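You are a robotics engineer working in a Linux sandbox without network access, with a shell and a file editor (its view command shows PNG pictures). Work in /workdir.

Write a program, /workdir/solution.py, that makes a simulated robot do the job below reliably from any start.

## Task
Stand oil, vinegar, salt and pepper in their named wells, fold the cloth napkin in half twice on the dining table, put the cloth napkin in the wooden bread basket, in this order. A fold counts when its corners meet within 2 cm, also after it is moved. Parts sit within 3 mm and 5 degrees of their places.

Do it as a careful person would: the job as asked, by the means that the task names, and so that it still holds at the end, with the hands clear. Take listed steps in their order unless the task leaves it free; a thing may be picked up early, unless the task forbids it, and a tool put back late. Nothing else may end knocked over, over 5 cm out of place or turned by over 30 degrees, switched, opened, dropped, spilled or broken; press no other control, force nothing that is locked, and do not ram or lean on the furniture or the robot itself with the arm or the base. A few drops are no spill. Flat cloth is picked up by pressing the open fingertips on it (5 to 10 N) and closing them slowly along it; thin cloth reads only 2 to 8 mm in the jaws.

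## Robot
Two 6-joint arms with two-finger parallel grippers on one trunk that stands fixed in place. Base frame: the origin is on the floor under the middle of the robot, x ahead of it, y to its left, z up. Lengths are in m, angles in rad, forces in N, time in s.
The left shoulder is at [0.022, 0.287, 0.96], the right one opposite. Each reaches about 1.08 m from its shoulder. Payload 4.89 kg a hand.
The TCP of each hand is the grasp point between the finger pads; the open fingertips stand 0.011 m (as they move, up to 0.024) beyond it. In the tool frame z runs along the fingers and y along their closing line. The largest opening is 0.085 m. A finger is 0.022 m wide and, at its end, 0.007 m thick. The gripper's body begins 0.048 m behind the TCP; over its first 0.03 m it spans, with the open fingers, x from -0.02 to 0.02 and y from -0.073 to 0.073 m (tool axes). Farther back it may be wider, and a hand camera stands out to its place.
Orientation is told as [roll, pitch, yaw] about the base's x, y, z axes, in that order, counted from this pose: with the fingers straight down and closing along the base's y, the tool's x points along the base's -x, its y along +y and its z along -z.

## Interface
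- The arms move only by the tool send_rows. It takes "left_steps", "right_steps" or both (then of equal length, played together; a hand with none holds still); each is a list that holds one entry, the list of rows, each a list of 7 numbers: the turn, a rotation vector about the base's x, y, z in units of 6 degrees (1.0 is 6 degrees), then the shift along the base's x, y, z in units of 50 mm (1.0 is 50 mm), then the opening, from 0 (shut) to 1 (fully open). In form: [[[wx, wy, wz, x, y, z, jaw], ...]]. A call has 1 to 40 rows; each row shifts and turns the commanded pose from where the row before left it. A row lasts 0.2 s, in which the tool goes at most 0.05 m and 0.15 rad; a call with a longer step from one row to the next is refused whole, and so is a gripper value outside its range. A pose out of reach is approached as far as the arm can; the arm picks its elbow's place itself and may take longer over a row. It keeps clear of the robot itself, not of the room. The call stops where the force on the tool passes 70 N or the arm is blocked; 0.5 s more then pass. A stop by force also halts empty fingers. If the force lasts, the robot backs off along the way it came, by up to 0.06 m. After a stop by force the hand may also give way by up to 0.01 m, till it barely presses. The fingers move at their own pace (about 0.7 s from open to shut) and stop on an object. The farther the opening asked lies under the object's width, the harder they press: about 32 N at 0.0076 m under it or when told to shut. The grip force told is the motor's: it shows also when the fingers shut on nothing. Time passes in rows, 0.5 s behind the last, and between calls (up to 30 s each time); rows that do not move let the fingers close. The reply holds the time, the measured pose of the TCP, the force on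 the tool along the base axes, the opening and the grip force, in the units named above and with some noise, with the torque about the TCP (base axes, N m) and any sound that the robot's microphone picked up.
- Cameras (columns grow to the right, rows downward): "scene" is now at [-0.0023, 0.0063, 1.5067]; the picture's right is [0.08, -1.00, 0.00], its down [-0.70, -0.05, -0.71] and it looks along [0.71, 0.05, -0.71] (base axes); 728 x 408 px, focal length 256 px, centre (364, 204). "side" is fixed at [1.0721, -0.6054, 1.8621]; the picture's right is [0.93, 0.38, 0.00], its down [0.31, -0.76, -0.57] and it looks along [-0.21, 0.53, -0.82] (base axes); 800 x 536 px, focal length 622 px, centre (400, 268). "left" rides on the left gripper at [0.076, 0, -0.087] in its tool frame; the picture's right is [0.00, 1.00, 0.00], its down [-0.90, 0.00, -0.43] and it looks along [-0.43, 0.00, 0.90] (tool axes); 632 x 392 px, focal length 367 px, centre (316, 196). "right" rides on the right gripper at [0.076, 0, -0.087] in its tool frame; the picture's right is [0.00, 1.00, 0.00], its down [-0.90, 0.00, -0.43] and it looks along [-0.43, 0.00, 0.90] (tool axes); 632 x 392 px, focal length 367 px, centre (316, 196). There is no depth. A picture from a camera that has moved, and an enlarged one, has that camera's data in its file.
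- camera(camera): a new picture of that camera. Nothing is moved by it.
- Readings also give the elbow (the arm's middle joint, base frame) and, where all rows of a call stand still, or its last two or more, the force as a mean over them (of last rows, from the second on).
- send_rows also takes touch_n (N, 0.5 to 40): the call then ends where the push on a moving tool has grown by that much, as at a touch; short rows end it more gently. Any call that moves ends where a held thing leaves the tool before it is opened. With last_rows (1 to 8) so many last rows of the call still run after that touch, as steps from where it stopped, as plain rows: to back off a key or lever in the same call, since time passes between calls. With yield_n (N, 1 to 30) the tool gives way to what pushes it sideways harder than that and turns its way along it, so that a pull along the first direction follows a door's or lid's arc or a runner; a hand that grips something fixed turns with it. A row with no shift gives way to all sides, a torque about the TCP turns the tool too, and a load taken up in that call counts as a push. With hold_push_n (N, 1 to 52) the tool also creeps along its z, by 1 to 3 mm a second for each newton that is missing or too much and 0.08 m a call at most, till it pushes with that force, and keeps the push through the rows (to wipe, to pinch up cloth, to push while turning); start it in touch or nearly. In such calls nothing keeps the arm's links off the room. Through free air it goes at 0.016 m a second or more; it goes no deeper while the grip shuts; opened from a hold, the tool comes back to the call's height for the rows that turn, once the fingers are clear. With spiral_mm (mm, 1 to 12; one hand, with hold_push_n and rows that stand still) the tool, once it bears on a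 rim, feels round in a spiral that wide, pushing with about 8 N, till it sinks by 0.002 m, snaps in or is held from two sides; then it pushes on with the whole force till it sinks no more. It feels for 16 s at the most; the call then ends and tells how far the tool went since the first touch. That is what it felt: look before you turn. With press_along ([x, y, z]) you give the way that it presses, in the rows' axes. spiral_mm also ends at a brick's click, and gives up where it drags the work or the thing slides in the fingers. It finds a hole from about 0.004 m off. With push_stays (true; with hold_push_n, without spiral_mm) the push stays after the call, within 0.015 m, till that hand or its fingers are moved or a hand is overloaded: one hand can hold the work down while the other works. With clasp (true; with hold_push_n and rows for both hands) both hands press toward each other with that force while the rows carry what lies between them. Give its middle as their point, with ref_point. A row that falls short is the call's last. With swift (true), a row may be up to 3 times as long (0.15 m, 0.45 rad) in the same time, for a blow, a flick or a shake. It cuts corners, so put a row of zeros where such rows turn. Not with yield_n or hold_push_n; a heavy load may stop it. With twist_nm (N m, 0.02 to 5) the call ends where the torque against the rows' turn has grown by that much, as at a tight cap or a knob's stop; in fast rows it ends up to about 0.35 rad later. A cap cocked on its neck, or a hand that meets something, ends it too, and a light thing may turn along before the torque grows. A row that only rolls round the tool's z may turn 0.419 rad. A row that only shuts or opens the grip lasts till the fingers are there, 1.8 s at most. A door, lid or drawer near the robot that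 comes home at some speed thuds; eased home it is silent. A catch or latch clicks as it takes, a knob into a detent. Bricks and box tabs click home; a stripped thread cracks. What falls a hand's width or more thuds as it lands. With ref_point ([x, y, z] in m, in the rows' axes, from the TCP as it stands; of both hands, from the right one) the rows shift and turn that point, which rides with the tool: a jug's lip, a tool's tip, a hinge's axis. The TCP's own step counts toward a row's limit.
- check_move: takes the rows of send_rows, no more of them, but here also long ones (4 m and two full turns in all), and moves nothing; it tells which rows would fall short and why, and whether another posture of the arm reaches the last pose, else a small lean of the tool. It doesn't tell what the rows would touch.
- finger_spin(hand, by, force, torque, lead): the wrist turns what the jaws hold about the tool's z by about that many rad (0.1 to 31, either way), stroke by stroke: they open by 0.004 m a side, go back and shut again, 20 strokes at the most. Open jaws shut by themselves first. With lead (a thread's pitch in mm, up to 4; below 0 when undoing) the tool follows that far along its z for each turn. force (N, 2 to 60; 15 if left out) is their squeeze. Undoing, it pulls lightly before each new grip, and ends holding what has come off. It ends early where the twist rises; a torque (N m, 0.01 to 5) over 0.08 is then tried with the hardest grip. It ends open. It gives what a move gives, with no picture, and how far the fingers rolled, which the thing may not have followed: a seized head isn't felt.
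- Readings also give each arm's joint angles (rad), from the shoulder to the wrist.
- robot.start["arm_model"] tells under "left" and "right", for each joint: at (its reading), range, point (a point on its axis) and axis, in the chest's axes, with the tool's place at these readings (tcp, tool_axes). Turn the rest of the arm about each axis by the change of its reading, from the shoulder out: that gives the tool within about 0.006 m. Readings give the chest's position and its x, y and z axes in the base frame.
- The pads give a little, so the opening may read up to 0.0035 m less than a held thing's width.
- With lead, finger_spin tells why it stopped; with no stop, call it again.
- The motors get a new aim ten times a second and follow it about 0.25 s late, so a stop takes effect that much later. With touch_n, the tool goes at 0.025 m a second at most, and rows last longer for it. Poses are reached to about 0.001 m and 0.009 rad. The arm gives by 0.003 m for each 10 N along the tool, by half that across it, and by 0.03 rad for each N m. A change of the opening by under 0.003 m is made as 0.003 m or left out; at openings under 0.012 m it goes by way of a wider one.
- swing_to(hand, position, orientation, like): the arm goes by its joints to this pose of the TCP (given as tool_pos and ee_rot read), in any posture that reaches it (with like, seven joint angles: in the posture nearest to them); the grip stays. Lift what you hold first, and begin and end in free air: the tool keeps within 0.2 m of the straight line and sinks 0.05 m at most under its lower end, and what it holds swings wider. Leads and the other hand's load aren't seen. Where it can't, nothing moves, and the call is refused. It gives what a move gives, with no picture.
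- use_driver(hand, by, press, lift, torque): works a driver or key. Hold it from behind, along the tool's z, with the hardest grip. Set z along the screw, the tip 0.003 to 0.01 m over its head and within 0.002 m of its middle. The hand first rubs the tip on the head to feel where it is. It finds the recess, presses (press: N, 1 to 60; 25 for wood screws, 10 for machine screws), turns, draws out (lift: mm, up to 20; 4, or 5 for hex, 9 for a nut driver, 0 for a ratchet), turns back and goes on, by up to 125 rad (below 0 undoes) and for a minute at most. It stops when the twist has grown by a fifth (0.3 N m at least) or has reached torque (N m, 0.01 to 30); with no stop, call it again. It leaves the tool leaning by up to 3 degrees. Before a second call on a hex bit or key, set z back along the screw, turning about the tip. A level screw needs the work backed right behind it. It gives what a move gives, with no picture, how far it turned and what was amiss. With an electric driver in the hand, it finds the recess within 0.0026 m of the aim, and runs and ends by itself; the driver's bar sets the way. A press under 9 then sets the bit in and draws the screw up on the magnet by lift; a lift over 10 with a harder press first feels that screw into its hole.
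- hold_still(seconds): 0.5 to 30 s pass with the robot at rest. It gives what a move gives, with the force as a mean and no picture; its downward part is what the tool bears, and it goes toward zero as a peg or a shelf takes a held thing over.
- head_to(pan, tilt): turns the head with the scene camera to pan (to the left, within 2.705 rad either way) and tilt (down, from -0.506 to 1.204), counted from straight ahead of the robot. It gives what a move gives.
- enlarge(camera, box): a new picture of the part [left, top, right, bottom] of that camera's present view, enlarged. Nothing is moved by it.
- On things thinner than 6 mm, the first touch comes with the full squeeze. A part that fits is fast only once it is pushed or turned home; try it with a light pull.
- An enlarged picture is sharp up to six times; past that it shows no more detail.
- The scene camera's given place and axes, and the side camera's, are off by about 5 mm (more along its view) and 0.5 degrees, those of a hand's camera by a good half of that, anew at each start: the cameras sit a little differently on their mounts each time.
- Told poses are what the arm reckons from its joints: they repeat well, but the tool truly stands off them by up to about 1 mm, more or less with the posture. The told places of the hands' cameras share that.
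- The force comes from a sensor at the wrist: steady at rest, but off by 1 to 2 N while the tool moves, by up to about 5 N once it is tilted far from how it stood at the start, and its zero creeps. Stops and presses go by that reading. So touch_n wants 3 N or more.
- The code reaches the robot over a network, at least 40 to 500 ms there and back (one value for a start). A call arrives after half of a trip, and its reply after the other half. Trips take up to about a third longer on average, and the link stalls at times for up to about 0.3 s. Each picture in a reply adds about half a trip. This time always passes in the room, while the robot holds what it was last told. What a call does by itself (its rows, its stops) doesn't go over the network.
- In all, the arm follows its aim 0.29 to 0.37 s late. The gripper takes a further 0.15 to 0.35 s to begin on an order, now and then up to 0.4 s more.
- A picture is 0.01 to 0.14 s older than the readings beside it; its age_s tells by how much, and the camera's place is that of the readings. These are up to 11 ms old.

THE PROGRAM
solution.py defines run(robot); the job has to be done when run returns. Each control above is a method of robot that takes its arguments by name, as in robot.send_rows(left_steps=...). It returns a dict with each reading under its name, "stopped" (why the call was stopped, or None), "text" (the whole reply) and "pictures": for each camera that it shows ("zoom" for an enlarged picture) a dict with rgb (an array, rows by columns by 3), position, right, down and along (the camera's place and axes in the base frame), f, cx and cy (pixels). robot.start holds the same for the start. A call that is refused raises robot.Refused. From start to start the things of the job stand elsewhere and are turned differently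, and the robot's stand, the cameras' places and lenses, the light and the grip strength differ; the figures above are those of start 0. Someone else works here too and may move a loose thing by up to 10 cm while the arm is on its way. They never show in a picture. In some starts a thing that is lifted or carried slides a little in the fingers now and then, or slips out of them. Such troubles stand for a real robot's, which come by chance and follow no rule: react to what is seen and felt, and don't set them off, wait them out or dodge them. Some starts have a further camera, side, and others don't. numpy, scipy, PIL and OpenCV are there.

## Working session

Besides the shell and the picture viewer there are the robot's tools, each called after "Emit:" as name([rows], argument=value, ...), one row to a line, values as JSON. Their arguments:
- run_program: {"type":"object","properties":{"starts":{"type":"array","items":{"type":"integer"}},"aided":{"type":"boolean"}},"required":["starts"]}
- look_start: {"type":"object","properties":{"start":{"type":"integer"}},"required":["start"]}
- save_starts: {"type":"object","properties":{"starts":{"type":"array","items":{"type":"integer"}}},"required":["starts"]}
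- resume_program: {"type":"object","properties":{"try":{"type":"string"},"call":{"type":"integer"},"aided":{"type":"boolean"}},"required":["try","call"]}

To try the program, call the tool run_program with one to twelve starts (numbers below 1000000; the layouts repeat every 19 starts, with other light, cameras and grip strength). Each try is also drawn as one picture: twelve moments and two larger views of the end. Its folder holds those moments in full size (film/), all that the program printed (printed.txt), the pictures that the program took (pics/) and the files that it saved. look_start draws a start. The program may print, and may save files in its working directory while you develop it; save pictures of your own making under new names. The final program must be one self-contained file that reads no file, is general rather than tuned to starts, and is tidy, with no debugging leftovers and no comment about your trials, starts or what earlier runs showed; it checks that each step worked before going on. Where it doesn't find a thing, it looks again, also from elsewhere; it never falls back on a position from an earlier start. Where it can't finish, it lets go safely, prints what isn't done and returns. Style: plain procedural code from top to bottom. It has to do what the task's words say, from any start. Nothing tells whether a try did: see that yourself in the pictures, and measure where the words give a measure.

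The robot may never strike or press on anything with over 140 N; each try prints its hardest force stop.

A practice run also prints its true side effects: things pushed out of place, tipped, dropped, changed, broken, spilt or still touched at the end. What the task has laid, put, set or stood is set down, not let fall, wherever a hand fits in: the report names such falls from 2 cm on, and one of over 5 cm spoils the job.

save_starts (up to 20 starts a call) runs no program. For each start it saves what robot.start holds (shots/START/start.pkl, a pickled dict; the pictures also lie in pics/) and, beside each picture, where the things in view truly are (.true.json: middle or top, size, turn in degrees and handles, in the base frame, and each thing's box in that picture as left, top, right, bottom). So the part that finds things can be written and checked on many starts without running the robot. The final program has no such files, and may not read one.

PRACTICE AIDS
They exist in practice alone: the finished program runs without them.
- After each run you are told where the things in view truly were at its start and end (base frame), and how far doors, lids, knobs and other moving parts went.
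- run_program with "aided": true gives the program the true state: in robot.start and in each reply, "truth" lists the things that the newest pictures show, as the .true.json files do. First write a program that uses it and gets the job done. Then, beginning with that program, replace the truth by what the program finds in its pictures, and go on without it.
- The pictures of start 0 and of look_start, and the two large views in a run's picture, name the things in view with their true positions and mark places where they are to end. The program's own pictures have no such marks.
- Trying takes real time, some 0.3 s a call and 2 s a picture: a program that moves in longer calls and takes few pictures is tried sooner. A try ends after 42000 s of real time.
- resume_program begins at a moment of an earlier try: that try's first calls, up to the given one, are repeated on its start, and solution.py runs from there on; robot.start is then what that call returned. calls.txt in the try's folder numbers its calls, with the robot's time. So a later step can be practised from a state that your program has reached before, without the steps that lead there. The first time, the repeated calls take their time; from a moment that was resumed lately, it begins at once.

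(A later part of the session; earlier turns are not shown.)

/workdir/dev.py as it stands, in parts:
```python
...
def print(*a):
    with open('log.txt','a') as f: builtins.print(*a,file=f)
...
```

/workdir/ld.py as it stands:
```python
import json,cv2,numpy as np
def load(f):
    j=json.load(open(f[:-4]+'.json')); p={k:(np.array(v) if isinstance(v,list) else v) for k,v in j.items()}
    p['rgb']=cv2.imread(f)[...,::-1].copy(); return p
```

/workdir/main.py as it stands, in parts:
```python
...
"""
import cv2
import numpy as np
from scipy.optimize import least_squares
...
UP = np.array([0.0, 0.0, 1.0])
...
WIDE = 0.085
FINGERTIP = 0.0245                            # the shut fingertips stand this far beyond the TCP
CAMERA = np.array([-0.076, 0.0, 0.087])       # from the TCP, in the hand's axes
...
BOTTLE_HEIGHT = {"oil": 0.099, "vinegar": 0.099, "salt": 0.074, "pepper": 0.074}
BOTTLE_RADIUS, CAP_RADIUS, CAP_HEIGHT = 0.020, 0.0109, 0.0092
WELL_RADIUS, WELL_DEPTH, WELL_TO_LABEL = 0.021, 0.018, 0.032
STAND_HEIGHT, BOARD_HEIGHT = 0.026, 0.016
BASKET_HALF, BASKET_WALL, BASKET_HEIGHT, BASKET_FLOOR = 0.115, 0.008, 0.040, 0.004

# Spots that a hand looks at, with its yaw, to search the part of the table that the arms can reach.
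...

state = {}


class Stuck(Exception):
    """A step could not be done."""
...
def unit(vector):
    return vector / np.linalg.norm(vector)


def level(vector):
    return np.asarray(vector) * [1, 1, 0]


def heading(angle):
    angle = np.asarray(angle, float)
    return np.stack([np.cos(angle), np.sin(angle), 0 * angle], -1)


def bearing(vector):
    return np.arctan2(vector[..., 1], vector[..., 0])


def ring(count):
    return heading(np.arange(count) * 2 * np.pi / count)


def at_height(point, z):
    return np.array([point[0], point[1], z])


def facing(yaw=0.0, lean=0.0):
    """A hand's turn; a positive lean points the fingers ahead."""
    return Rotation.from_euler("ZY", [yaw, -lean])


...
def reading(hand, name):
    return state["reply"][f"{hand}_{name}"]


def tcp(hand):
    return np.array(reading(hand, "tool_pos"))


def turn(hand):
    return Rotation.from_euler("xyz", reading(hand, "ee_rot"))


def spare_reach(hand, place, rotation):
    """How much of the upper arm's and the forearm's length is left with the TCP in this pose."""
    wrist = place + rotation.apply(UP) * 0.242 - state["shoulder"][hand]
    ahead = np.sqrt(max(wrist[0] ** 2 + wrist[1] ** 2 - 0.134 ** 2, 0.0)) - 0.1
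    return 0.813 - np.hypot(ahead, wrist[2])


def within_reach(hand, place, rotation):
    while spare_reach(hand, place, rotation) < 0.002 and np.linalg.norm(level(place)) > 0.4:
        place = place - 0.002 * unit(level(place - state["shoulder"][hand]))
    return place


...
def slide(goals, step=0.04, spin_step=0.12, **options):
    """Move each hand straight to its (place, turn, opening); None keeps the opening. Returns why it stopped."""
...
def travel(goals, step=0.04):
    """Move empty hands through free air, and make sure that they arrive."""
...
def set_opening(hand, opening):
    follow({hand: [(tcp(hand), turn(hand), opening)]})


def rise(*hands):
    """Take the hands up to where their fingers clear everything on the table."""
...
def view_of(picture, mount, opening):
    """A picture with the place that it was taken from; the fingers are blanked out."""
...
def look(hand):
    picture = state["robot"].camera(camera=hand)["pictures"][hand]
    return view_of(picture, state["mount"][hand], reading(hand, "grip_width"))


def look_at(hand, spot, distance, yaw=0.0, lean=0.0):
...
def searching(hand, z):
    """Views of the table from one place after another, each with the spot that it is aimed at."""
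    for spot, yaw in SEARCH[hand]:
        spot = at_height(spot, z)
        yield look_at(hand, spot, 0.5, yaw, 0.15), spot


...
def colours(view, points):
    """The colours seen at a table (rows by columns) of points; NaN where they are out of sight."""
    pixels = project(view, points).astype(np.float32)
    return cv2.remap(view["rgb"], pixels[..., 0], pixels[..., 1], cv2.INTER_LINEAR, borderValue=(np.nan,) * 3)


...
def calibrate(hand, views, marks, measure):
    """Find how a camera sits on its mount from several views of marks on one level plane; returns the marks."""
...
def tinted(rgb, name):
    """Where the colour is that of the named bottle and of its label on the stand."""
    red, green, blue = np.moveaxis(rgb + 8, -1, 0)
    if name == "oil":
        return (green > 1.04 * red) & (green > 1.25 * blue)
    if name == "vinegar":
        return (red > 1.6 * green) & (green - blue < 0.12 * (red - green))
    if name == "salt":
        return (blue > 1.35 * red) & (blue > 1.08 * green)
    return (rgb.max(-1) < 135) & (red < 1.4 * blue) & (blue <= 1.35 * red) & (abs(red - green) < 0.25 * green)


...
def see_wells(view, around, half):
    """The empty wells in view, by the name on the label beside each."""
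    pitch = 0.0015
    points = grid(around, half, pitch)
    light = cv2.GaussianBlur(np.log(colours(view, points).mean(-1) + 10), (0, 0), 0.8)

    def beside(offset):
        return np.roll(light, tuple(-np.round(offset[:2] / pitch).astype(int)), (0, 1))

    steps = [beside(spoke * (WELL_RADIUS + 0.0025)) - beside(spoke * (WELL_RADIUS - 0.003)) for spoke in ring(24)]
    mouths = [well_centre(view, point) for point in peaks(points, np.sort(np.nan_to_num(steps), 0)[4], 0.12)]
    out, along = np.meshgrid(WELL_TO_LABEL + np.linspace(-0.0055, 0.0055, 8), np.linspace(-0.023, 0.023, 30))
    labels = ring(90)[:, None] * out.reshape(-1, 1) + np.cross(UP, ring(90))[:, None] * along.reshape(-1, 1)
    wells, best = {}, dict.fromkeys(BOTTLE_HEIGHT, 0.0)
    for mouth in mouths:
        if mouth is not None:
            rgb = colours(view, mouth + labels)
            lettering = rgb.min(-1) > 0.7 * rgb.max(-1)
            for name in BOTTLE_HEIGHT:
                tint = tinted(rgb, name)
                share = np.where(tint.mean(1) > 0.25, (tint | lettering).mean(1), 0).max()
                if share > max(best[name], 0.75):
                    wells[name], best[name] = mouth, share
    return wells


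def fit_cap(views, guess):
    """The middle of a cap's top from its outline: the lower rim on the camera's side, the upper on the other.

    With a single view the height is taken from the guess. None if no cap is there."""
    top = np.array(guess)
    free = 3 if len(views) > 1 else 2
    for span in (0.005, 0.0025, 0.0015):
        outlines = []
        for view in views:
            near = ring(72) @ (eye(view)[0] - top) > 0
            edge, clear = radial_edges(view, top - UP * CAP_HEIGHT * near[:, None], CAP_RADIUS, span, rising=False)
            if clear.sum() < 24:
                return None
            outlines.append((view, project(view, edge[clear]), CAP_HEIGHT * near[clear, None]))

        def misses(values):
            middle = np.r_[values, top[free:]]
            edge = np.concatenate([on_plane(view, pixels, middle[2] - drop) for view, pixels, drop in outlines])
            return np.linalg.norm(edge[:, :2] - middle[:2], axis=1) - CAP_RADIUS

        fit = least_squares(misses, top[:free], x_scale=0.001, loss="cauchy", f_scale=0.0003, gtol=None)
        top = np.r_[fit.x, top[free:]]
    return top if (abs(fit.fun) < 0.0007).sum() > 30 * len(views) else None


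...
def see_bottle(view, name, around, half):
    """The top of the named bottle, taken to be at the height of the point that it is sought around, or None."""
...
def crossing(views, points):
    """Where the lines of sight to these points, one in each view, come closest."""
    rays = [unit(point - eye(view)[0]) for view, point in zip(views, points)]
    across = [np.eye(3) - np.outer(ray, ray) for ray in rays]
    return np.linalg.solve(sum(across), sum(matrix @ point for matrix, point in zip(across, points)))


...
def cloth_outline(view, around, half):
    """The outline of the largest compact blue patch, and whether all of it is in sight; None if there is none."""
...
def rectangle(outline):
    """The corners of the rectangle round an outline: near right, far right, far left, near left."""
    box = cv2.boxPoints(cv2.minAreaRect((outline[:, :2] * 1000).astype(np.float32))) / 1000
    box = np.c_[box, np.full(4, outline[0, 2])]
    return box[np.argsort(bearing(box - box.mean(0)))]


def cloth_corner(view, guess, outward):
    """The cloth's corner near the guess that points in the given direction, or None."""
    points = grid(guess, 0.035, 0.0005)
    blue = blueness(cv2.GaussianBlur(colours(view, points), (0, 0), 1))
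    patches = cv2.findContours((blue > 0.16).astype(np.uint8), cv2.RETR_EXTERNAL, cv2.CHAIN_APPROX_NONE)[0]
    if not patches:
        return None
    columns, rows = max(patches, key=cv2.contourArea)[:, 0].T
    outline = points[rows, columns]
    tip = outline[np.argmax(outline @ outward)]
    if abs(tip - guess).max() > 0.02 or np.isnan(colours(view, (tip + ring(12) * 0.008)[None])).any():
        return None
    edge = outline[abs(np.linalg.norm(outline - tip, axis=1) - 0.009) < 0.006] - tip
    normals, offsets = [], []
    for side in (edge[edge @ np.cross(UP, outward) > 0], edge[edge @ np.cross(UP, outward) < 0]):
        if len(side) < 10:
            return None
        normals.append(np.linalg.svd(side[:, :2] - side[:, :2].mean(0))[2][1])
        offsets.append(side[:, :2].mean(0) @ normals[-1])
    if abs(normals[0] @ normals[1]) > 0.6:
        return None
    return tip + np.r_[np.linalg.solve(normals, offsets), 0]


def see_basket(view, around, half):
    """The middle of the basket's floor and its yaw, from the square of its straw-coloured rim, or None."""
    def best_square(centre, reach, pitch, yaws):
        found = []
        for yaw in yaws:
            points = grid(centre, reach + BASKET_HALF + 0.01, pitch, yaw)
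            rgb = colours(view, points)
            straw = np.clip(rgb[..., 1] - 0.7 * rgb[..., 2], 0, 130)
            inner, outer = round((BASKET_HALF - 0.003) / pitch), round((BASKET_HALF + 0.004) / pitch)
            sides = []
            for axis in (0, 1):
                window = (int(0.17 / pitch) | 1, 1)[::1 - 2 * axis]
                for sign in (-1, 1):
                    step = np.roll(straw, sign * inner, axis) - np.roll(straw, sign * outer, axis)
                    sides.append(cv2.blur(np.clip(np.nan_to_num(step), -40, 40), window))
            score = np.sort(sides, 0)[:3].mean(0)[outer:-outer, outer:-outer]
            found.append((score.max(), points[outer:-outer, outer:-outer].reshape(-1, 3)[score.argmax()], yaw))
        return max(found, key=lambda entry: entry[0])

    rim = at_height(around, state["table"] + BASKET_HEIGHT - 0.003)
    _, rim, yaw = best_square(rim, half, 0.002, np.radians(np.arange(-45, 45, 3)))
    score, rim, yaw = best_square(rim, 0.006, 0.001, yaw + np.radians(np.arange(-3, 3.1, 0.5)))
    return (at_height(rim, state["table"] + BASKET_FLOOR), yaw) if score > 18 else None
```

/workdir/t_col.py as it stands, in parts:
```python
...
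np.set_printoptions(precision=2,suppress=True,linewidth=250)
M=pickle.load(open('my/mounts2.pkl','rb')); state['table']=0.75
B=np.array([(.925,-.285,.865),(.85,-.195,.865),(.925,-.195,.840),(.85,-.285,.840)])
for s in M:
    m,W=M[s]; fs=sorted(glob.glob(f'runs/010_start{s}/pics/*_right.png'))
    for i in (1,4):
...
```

```bash
cd /workdir && python - <<'E'
s=open('main.py').read()
s=s.replace('''        return (green > 1.04 * red) & (green > 1.25 * blue)''','''        return (green > 1.02 * red) & (green > 1.25 * blue)''')
s=s.replace('''(red > 1.6 * green) & (green - blue < 0.12 * (red - green))''','''(red > 1.4 * green) & (green - blue < 0.3 * (red - green))''')
s=s.replace('''            rgb = colours(view, mouth + labels)
            lettering = rgb.min(-1) > 0.7 * rgb.max(-1)
''','''            wood = colours(view, (mouth + ring(36) * (WELL_RADIUS + 0.0025))[None])[0]
            rgb = colours(view, mouth + labels) * STAND_COLOUR / np.nanmedian(wood, 0)
            lettering = rgb.min(-1) > 125
''')
s=s.replace('''STAND_HEIGHT, BOARD_HEIGHT = 0.026, 0.016
''','''STAND_HEIGHT, BOARD_HEIGHT = 0.026, 0.016
STAND_COLOUR = np.array([125, 94, 68])        # in white light; the labels' colours are judged against it
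''')
s=s.replace('''share = np.where(tint.mean(1) > 0.25, (tint | lettering).mean(1), 0).max()''','''share = ((tint | lettering).mean(1) * (tint.mean(1) > 0.25) * (lettering.mean(1) > 0.05)).max()''')
s=s.replace('''                if share > max(best[name], 0.75):''','''                DBG.append((name,mouth,share))
                if share > max(best[name], 0.75):''').replace('state = {}\n','state = {}\nDBG=[]\n')
open('main.py','w').write(s)
E
cat > t_main.py <<'E'
from main import *
import main
from ld import load
import glob,pickle,time
np.set_printoptions(precision=2,suppress=True,linewidth=200)
M=pickle.load(open('my/mounts2.pkl','rb')); state['table']=0.75
N=list(BOTTLE_HEIGHT); B=np.array([(.925,-.285,.865),(.85,-.195,.865),(.925,-.195,.840),(.85,-.285,.840)])
own=[];oth=[]
for s in M:
    m,W=M[s]; fs=sorted(glob.glob(f'runs/010_start{s}/pics/*_right.png'))
    V=lambda i,w=0.085,m=m: view_of(load(fs[i]),m,w)
    for i in range(1,5):
        DBG.clear(); w=see_wells(V(i),np.array([.8,-.25,.792]),0.25); T=np.zeros((4,4))
        for n,mo,sh in DBG: T[N.index(n),np.linalg.norm(W-mo,axis=1).argmin()]=sh
        own.append(np.diag(T).copy()); np.fill_diagonal(T,0); oth.append(T.max(1))
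    o=[fit_cap([V(9+5*k,.062)],b) for k,b in enumerate(B)]
    print(s,[None if x is None else np.round((x-b)[:2]*1000,1).tolist() for x,b in zip(o,B)])
print(np.min(own,0),np.median(own,0),np.max(oth,0))
E
python t_main.py 2>&1 | head -30
```

```text
6 [None, None, None, [-0.4, 0.1]]
16 [None, [-1.1, 0.1], [-0.4, -0.5], [-0.2, -0.4]]
20 [None, None, [0.9, 0.8], [0.9, 0.8]]
21 [None, None, [0.7, 0.3], [0.8, 0.8]]
22 [None, None, [0.5, 0.4], [0.0, 0.8]]
23 [None, None, [0.2, -0.7], [0.5, -0.4]]
24 [None, None, [0.8, 0.5], [0.3, 0.8]]
25 [None, None, [-0.5, -0.5], [-1.0, -0.3]]
26 [None, None, [-0.1, 0.8], [-0.3, 1.1]]
44 [None, None, [-0.0, 0.8], [-0.2, 0.8]]
[0.98 0.76 0.96 0.  ] [1.   0.96 1.   0.94] [0.5 0.5 0.  0. ]
```

```bash
cd /workdir && cat >> t_main.py <<'E'
own=np.array(own); print([(list(M)[i//4],i%4+1,own[i]) for i in range(len(own)) if own[i].min()<0.88])
E
python t_main.py 2>&1 | tail -1
```

```text
[(6, 4, array([1.  , 0.89, 1.  , 0.82])), (16, 1, array([1.  , 0.98, 1.  , 0.88])), (20, 1, array([1.  , 0.88, 0.97, 0.91])), (21, 1, array([1.  , 0.97, 1.  , 0.88])), (23, 1, array([1.  , 0.97, 1.  , 0.88])), (23, 4, array([1.  , 0.92, 1.  , 0.81])), (24, 1, array([1.  , 0.99, 1.  , 0.88])), (24, 4, array([1.  , 0.93, 1.  , 0.83])), (25, 4, array([1.  , 0.76, 0.97, 0.  ])), (26, 4, array([1.  , 0.89, 1.  , 0.76])), (44, 4, array([1.  , 0.9 , 1.  , 0.85]))]
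```

```bash
cd /workdir && sed -i '/DBG/d; s/max(best\[name\], 0.75)/max(best[name], 0.68)/; s/> 30 \* len(views)/> 26 * len(views)/; s/^    _, rim, yaw = best_square(rim, half/    _, rim, yaw = best_square(rim, half/' main.py && cat > t_nap.py <<'E'
from main import *
import main,re
from ld import load
import glob,pickle,time,json
np.set_printoptions(precision=1,suppress=True,linewidth=200)
state['table']=0.75
C=np.array([(.686,-.125,.751),(.985,-.085,.751),(.952,.217,.751),(.651,.177,.751)])
src=open('main.py').read().replace("if score > 18 else None","+(score,)"); ns={}; exec(src,ns); ns['state']['table']=0.75
def tb(s):
    t=json.load(open(glob.glob(f'shots/{s%19}/pics/*scene.true.json')[0])); t=t['things'] if isinstance(t,dict) else t
    o=[o for o in t if 'basket' in o['name']][0]; return np.array(o.get('centre',o.get('top'))),o['yaw']
for s in [6,16,20,21,22,23,24,25,26,44]:
    fs=sorted(glob.glob(f'runs/010_start{s}/pics/*_left.png')); V=lambda i: view_of(load(fs[i]),np.zeros(6),0.085)
    out=[]
    for i in (1,2):
        o,whole=cloth_outline(V(i),np.array([.8,.15,.751]),0.4); r=rectangle(o)
        c=[cloth_corner(V(i),q,unit(q-r.mean(0))) for q in r]
        out+=[whole,round(abs(r-C).max()*1000),[None if x is None else np.round((x-q)[:2]*1000,1).tolist() for x,q in zip(c,C)]]
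    print(s,*out)
    B,y=tb(s); t=time.time(); out=[]
    for i in (1,2,3,-1):
        b=ns['see_basket'](V(i),np.array([.8,.15 if i<3 else .37,.75]),0.3 if i<3 else 0.1)
        out+=[(b[0]-B)[:2]*1000,round((np.degrees(b[1])-y+45)%90-45,1),'s%.0f |'%b[2]]
    b=ns['see_basket'](view_of(load(f'runs/010_start{s}/pics/002_right.png'),np.zeros(6),.085),np.array([.8,-.2,.75]),0.3)
    print('    basket',*out,'false %.0f'%b[2],'%.1fs'%(time.time()-t))
E
python t_nap.py 2>&1 | head -30
```

```text
6 False 11 [[-0.4, -5.7], None, [-0.1, -4.2], [1.0, -3.4]] False 10 [[-0.3, -3.9], [2.7, -3.4], None, [0.8, -1.7]]
    basket [ 3.3 -3.2] -0.5 s35 | [  0.2 -17.9] -0.5 s14 | [ 3.6 -3.1] -0.5 s35 | [-47.8  28.2] 2.0 s15 | false 11 5.1s
16 False 9 [[-0.0, -2.8], None, [-0.7, -5.9], [2.1, -3.4]] False 9 [[0.0, -2.6], None, None, [2.9, -3.4]]
    basket [ 2.4 -6.6] 0.0 s37 | [ -2.4 -19.8] 1.0 s13 | [ 4.  -4.1] 0.0 s34 | [-11.7 -10.8] -5.5 s34 | false 10 5.0s
20 False 13 [[2.7, -4.9], None, [4.8, -5.1], [4.8, -2.8]] False 13 [[2.7, -3.4], [6.6, -4.5], None, [5.2, -1.7]]
    basket [ 9.6 -3.8] -1.0 s19 | [-12.7 -79.6] 10.0 s7 | [ 7.9 -2.8] -0.5 s28 | [ 7. -2.] -2.0 s5 | false 12 4.7s
21 False 13 [[-4.2, -0.6], None, [-3.6, 1.1], [-3.7, 1.7]] False 15 [[-4.4, 0.6], [-1.9, 1.4], None, None]
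    basket [-2.1  3.1] 0.0 s31 | [ 1.9 -6.1] -0.5 s10 | [-0.6  1.7] 0.0 s29 | [-1.5  1.2] 0.0 s24 | false 13 4.7s
22 False 10 [[0.7, 1.5], None, [-1.4, -1.8], [2.2, -0.5]] False 10 [[0.6, 1.1], [-0.3, 0.8], None, [2.2, -1.0]]
    basket [ 2.  -1.3] 0.5 s33 | [  4.8 -13. ] 1.0 s8 | [ 2.9 -0.7] 0.0 s38 | [ 3.3 -1.9] 0.0 s35 | false 10 4.5s
23 False 9 [[-0.5, 0.7], None, [-4.4, -4.6], [1.6, -2.9]] False 8 [[0.5, 0.0], [-2.6, -0.4], None, [1.8, -3.3]]
    basket [ 1.9 -2.7] -0.5 s39 | [ 3.4 -8.5] -0.5 s22 | [ 2.2 -4.1] -0.5 s29 | [ 3.1 -3.4] 0.0 s30 | false 11 4.6s
24 False 14 [[-0.3, 5.7], None, [-1.9, 0.8], [1.4, 3.6]] False 15 [[-0.2, 4.7], [-0.6, 4.1], None, None]
    basket [2.4 4.8] -1.0 s28 | [ 8.2 -5.8] -1.5 s7 | [3.7 3.1] -1.0 s31 | [2.7 1.6] -0.5 s23 | false 11 4.5s
25 False 14 [[0.8, 2.6], None, [1.1, 1.4], [2.8, 2.4]] False 15 [[1.6, 2.9], [3.0, 2.2], None, [2.7, 3.1]]
    basket [4.4 1.7] -0.5 s36 | [  1.1 -14. ] -0.5 s14 | [4.7 1.8] -0.5 s37 | [-10.3  70.6] -24.0 s20 | false 10 4.4s
26 False 12 [[2.9, 5.1], None, [-1.2, 0.8], [3.8, 1.0]] False 11 [[2.7, 3.3], [0.3, 3.3], None, [3.7, -0.4]]
    basket [1.4 0.6] 0.0 s36 | [  7.3 -11. ] -0.5 s10 | [3.5 0.6] 0.0 s33 | [1.4 0.7] 0.0 s26 | false 9 4.2s
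44 False 13 [[1.1, 5.4], None, [-3.9, -0.1], [2.6, 1.4]] False 12 [[1.8, 4.2], [-1.5, 4.2], None, [3.3, 0.2]]
    basket [2.  0.1] -1.0 s36 | [ -2.1 -14.3] 1.0 s16 | [2.7 2.2] -0.5 s36 | [-18.4  77.7] -20.5 s25 | false 11 4.2s
```

```bash
cd /workdir && python - <<'E'
s=open('main.py').read()
a=s.index("    edge = outline[abs(np.linalg.norm(outline - tip, axis=1) - 0.009)"); b=s.index("def see_basket")
s=s[:a]+'''    edge = outline[abs(np.linalg.norm(outline - tip, axis=1) - 0.009) < 0.005] - tip
    normals = heading(bearing(outward) + np.array([np.pi / 4, -np.pi / 4]))
    offsets = edge @ normals.T
    sides = [offsets[offsets.argmax(1) == index, index] for index in (0, 1)]
    return tip + np.array([side.mean() for side in sides]) @ normals if min(map(len, sides)) > 8 else None


'''+s[b:]
s+='''

# ---------------------------------------------------------------- finding things

def find_table():
    """Measure the table's height, and the left camera's mount, on the corners of the flat napkin."""
    for view, spot in searching("left", state["table"]):
        outline, _ = cloth_outline(view, spot, 0.45)
        if outline is None:
            continue
        box = rectangle(outline)
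        middle = box.mean(0)
        views = [look_at("left", middle, 0.54, 0.0, 0.25), look_at("left", (box[2] + box[3]) / 2, 0.36, -1.3, 0.2)]
        views += [look_at("left", box[3], 0.24, yaw, lean) for yaw, lean in ((-1.2, 0.0), (0.0, 0.45), (1.0, 0.0))]
        corners = calibrate("left", [view] + views, box, lambda view, mark: cloth_corner(view, mark, mark - middle))
        if corners is not None:
            state["table"] = corners[0, 2] - 0.001
            return corners
    raise Stuck("the napkin was not found")


def find_stand():
    """The four wells by name; the right camera's mount is measured on them."""
    for view, spot in searching("right", state["table"] + BOARD_HEIGHT + STAND_HEIGHT):
        wells = see_wells(view, spot, 0.3)
        if len(wells) < 2:
            continue
        middle = np.mean(list(wells.values()), 0)
        views = [look_at("right", middle + [0, aside, 0], 0.25, yaw, lean)
                 for aside, yaw, lean in ((0, -1.2, 0), (-0.05, 0, 0.4), (0.05, 0, 0), (0, 1.2, 0))]
        for near in views:
            wells = {**see_wells(near, middle, 0.12), **wells}
        if len(wells) == len(BOTTLE_HEIGHT):
            mouths = calibrate("right", [view] + views, list(wells.values()), well_centre)
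            if mouths is not None:
                return dict(zip(wells, mouths))
    raise Stuck("the stand's four wells were not found")


def find_well(name, last):
    """The named well, measured from straight above; it is sought afresh if it is not where it was last seen."""
    for view, spot in chain([(None, last)], searching("right", last[2])):
        rough = spot if view is None else see_wells(view, spot, 0.3).get(name)
        for yaw in (0.0, 0.8, -0.8) if rough is not None else ():
            well = see_wells(look_at("right", rough, 0.24, yaw), rough, 0.06).get(name)
            if well is not None and np.linalg.norm(well - rough) < 0.02:
                return well
    raise Stuck(f"the {name} well was not found")


def find_bottles(names, tops, board):
    """Bring the tops of the named bottles up to date, looking first where they were last seen."""
    views = searching("right", board)
    if all(name in tops for name in names):
        spot = np.mean([tops[name] for name in names], 0)
        views = chain([(look_at("right", spot, 0.3, 0.0, 0.15), spot)], views)
    for view, spot in views:
        seen = {name: see_bottle(view, name, at_height(spot, board + BOTTLE_HEIGHT[name]), 0.25) for name in names}
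        tops.update({name: top for name, top in seen.items() if top is not None})
        names = [name for name, top in seen.items() if top is None]
        if not names:
            return
    raise Stuck(f"the {names[0]} was not found standing")


def find_cloth(last, size):
    """The outline of the whole napkin, about `size` across, looking first where it should be."""
    for view, spot in chain([(None, last)], searching("left", last[2])):
        outline = spot[None] if view is None else cloth_outline(view, spot, 0.45)[0]
        for extra in (0.0, 0.03, 0.1) if outline is not None else ():
            spot = (outline.min(0) + outline.max(0)) / 2
            view = look_at("left", spot, 0.18 + 1.2 * size + extra, 0.0, 0.25 if size > 0.2 else 0.0)
            outline, whole = cloth_outline(view, spot, 0.28)
            if whole:
                return outline, view
            if outline is None:
                break
    raise Stuck("the napkin was not found")


def find_basket(last=None):
    """The middle of the basket's floor and its yaw, looking first where it was last seen."""
    views = searching("left", state["table"])
    for view, spot in views if last is None else chain([(None, last)], views):
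        rough = (spot,) if view is None else see_basket(view, spot, 0.28)
        if rough is not None:
            basket = see_basket(look_at("left", rough[0], 0.5, 0.0, 0.05), rough[0], 0.11)
            if basket is not None:
                return basket
    raise Stuck("the basket was not found")


# ---------------------------------------------------------------- standing the bottles in their wells

def hand_shape(opening):
    """Points on the fingers, the gripper's body and the camera, from the TCP in the hand's axes."""
    fingers = [(ahead * half, side * (opening / 2 + out), up) for ahead in (-1, 0, 1) for side in (-1, 1)
               for half, out, up in ((0.011, 0.008, -0.022), (0.013, 0.018, 0.01), (0.02, 0.032, 0.04))]
    body = [(ahead, left, 0.046) for ahead in (-0.02, 0.02) for left in (-0.045, -0.03, 0.03, 0.045)]
    camera = [(ahead, left, 0.055) for ahead in (-0.04, -0.06, -0.08, -0.1) for left in (-0.025, 0, 0.025)]
    return np.array(fingers + body + camera)


def clearance(places, shape, tops):
    """The least distance of a shape from the bottles with these tops, for each row of places."""
    points = places[..., None, None, :] + shape[:, None]
    depth = tops[:, 2] - points[..., 2]
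    aside = np.linalg.norm(points[..., :2] - tops[:, :2], axis=-1)
    aside -= np.interp(depth, [CAP_HEIGHT, 0.027], [CAP_RADIUS, BOTTLE_RADIUS])
    return np.maximum(aside, -depth).min((-3, -2, -1))


def plan_carry(foot, grip, well, others):
    """The hand's turn for a bottle, and the TCP's way to above the well: low, and round the other bottles."""
    start, goal = (at_height(place, max(foot[2], well[2]) + grip + 0.01) for place in (foot, well))
    aside = np.cross(UP, unit(goal - start + 1e-6))
    ways = [[start, start + (goal - start) * first + aside * out, start + (goal - start) * second + aside * out, goal]
            for out in np.arange(-0.09, 0.091, 0.01) for first in (0, 0.15, 0.3) for second in (0.55, 0.75, 1)]
    over = others[:, 2].max() + grip + 0.012
    ways = np.array(ways + [[start, at_height(start, over), at_height(goal, over), goal]])
    length = np.linalg.norm(np.diff(ways, axis=1), axis=2).sum(1)
    places = np.concatenate(np.linspace(ways[:, :-1], ways[:, 1:], 10), 1)
    ends = np.array([[foot + UP * grip], [well + UP * (grip - WELL_DEPTH)]])
    plans = []
    for lean in (0.0, 0.15, 0.3):
        for yaw in np.radians(np.arange(-90, 91, 15)):
            rotation = facing(yaw, lean)
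            room = clearance(ends, rotation.apply(hand_shape(BOTTLE_OPENING)), others).min()
            if room > 0 and min(spare_reach("right", place, rotation) for place in (start + UP * 0.03, goal)) > 0:
                loaded = np.r_[rotation.apply(hand_shape(2 * BOTTLE_RADIUS)), ring(12) * BOTTLE_RADIUS - UP * grip]
                room = np.minimum(clearance(places, loaded, others), min(room, 0.012))
                merit = room - 0.02 * length - 0.002 * abs(yaw) - 0.03 * lean
                merit[-1] -= 0.002
                plans.append((merit.max(), room[merit.argmax()], yaw, lean, ways[merit.argmax()]))
        if plans and max(plan[1] for plan in plans) > 0.006:
            return max(plans, key=lambda plan: plan[0])[2:]
    raise Stuck("there is no room for the hand round the bottle")


def measure_bottle(name, top, yaw, lean, tallest):
    """The bottle's top from two sides, ending above it with the hand turned for the grip; None if it is gone."""
    views, seen = [], []
    for rotation in (facing(yaw - np.copysign(1.3, yaw), lean), facing(yaw, lean)):
        place = at_height(top, max(top[2] + 0.04, tallest + 0.035))
        travel({"right": (within_reach("right", place, rotation), rotation, BOTTLE_OPENING)})
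        views.append(look("right"))
        seen.append(see_bottle(views[-1], name, top, 0.04))
        if seen[-1] is None:
            return None
    if np.linalg.norm(seen[0] - seen[1]) > 0.025:
        return None
    return fit_cap(views, crossing(views, seen))


def holds_bottle():
    return abs(reading("right", "grip_width") - 2 * BOTTLE_RADIUS) < 0.004


def put_hand(place, rotation, step):
    """Move the right hand and take out what it misses by."""
    for _ in range(3):
        if slide({"right": (place, rotation, None)}, step) or np.linalg.norm(tcp("right") - place) < 0.0004:
            return


def grip_bottle(top, grip_place, rotation):
    """Go down round the bottle and shut. Returns its foot from the TCP, in the hand's axes, or None."""
    above = within_reach("right", at_height(top, top[2] + 0.03), rotation)
    travel({"right": (above, rotation, BOTTLE_OPENING)})
    if np.linalg.norm(level(above - top)) > 0.002:
        travel({"right": (at_height(top, top[2] + 0.01), rotation, None)})
    if slide({"right": (grip_place, rotation, None)}, 0.005, touch_n=6):
        return None
    still = fit_cap([look("right")], top)
    if still is None or np.linalg.norm(still - top) > 0.003:
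        return None
    set_opening("right", 0.0)
    if not holds_bottle():
        return None
    offset = turn("right").inv().apply(at_height(top, tcp("right")[2]) - tcp("right"))
    return offset * [1, 0, 1]


def lower_bottle(z, rotation):
    """Lower the held bottle until it bears on something or the TCP is at this height."""
    slide({"right": (at_height(tcp("right"), z), rotation, None)}, 0.004, touch_n=4)


def let_go_of_bottle():
    set_opening("right", BOTTLE_OPENING - 0.006)
    rise("right")


def seat_bottle(well, foot_in_hand, rotation):
    """Lower the bottle into the well; where it meets the rim, lift it and try a little to the side."""
    above = well - rotation.apply(foot_in_hand)
    height = tcp("right")[2]
    for nudge in [np.zeros(3), *ring(6) * 0.0012, *ring(8) * 0.0022]:
        put_hand(at_height(above + nudge, height), rotation, 0.02)
        if not holds_bottle():
            return False
        lower_bottle(above[2] - WELL_DEPTH - 0.004, rotation)
        if tcp("right")[2] < above[2] - 0.005:
            return True
        height = tcp("right")[2] + 0.004
        slide({"right": (at_height(tcp("right"), height), rotation, None)})
    return False


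def carry_bottle(way, rotation):
    """Take the held bottle along the way, a leg at a time; False if it slips out."""
    for place in way:
        if holds_bottle() and np.linalg.norm(place - tcp("right")) > 0.003:
            slide({"right": (place, rotation, None)}, 0.02)
    return holds_bottle()


def stands_in_well(name, well):
    seat = well + UP * (BOTTLE_HEIGHT[name] - WELL_DEPTH)
    for yaw in (0.0, 0.8, -0.8):
        top = see_bottle(look_at("right", seat + [-0.02, 0, 0], 0.17, yaw), name, seat, 0.02)
        if top is not None:
            return np.linalg.norm(top - seat) < 0.0035
    return False


def stand_bottle(name, wells, tops):
    """One try at putting the named bottle in its well; True once it is seen standing there."""
    height, board = BOTTLE_HEIGHT[name], wells[name][2] - STAND_HEIGHT
    grip = min(height - 0.026, 0.066)
    find_bottles([other for other in BOTTLE_HEIGHT if other not in state["done"]], tops, board)
    others = np.array([top for other, top in tops.items() if other != name])
    yaw, lean, _ = plan_carry(tops[name] - UP * height, grip, wells[name], others)
    top = measure_bottle(name, tops[name], yaw, lean, others[:, 2].max())
    if top is None:
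        return False
    tops[name], foot, rotation = top, top - UP * height, facing(yaw, lean)
    way = plan_carry(foot, grip, wells[name], others, [(yaw, lean)])[2]
    offset = grip_bottle(top, foot + UP * grip, rotation)
    if offset is None:
        let_go_of_bottle()
        return False
    foot_in_hand = offset + turn("right").inv().apply(UP * (foot[2] - tcp("right")[2])) * [1, 0, 1]
    seated = carry_bottle(way[:-1], rotation) and seat_bottle(wells[name], foot_in_hand, rotation)
    if not seated and carry_bottle(way[::-1], rotation):
        lower_bottle(foot[2] + grip - 0.004, rotation)
    let_go_of_bottle()
    if not (seated and stands_in_well(name, wells[name])):
        return False
    tops[name] = wells[name] + UP * (height - WELL_DEPTH)
    return True


def stand_bottles():
    wells, tops = find_stand(), {}
    for name in BOTTLE_HEIGHT:
        for _ in range(5):
            wells[name] = find_well(name, wells[name])
            if stand_bottle(name, wells, tops):
                state["done"].append(name)
                break
        else:
            raise Stuck(f"the {name} did not go into its well")
'''
s=s.replace('import cv2\n','from itertools import chain\n\nimport cv2\n',1)
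s=s.replace('''FINGERTIP = 0.0245 ''','''BOTTLE_OPENING = 0.060
FINGERTIP = 0.0245 ''')
open('main.py','w').write(s)
E
```

```text
(no output)
```

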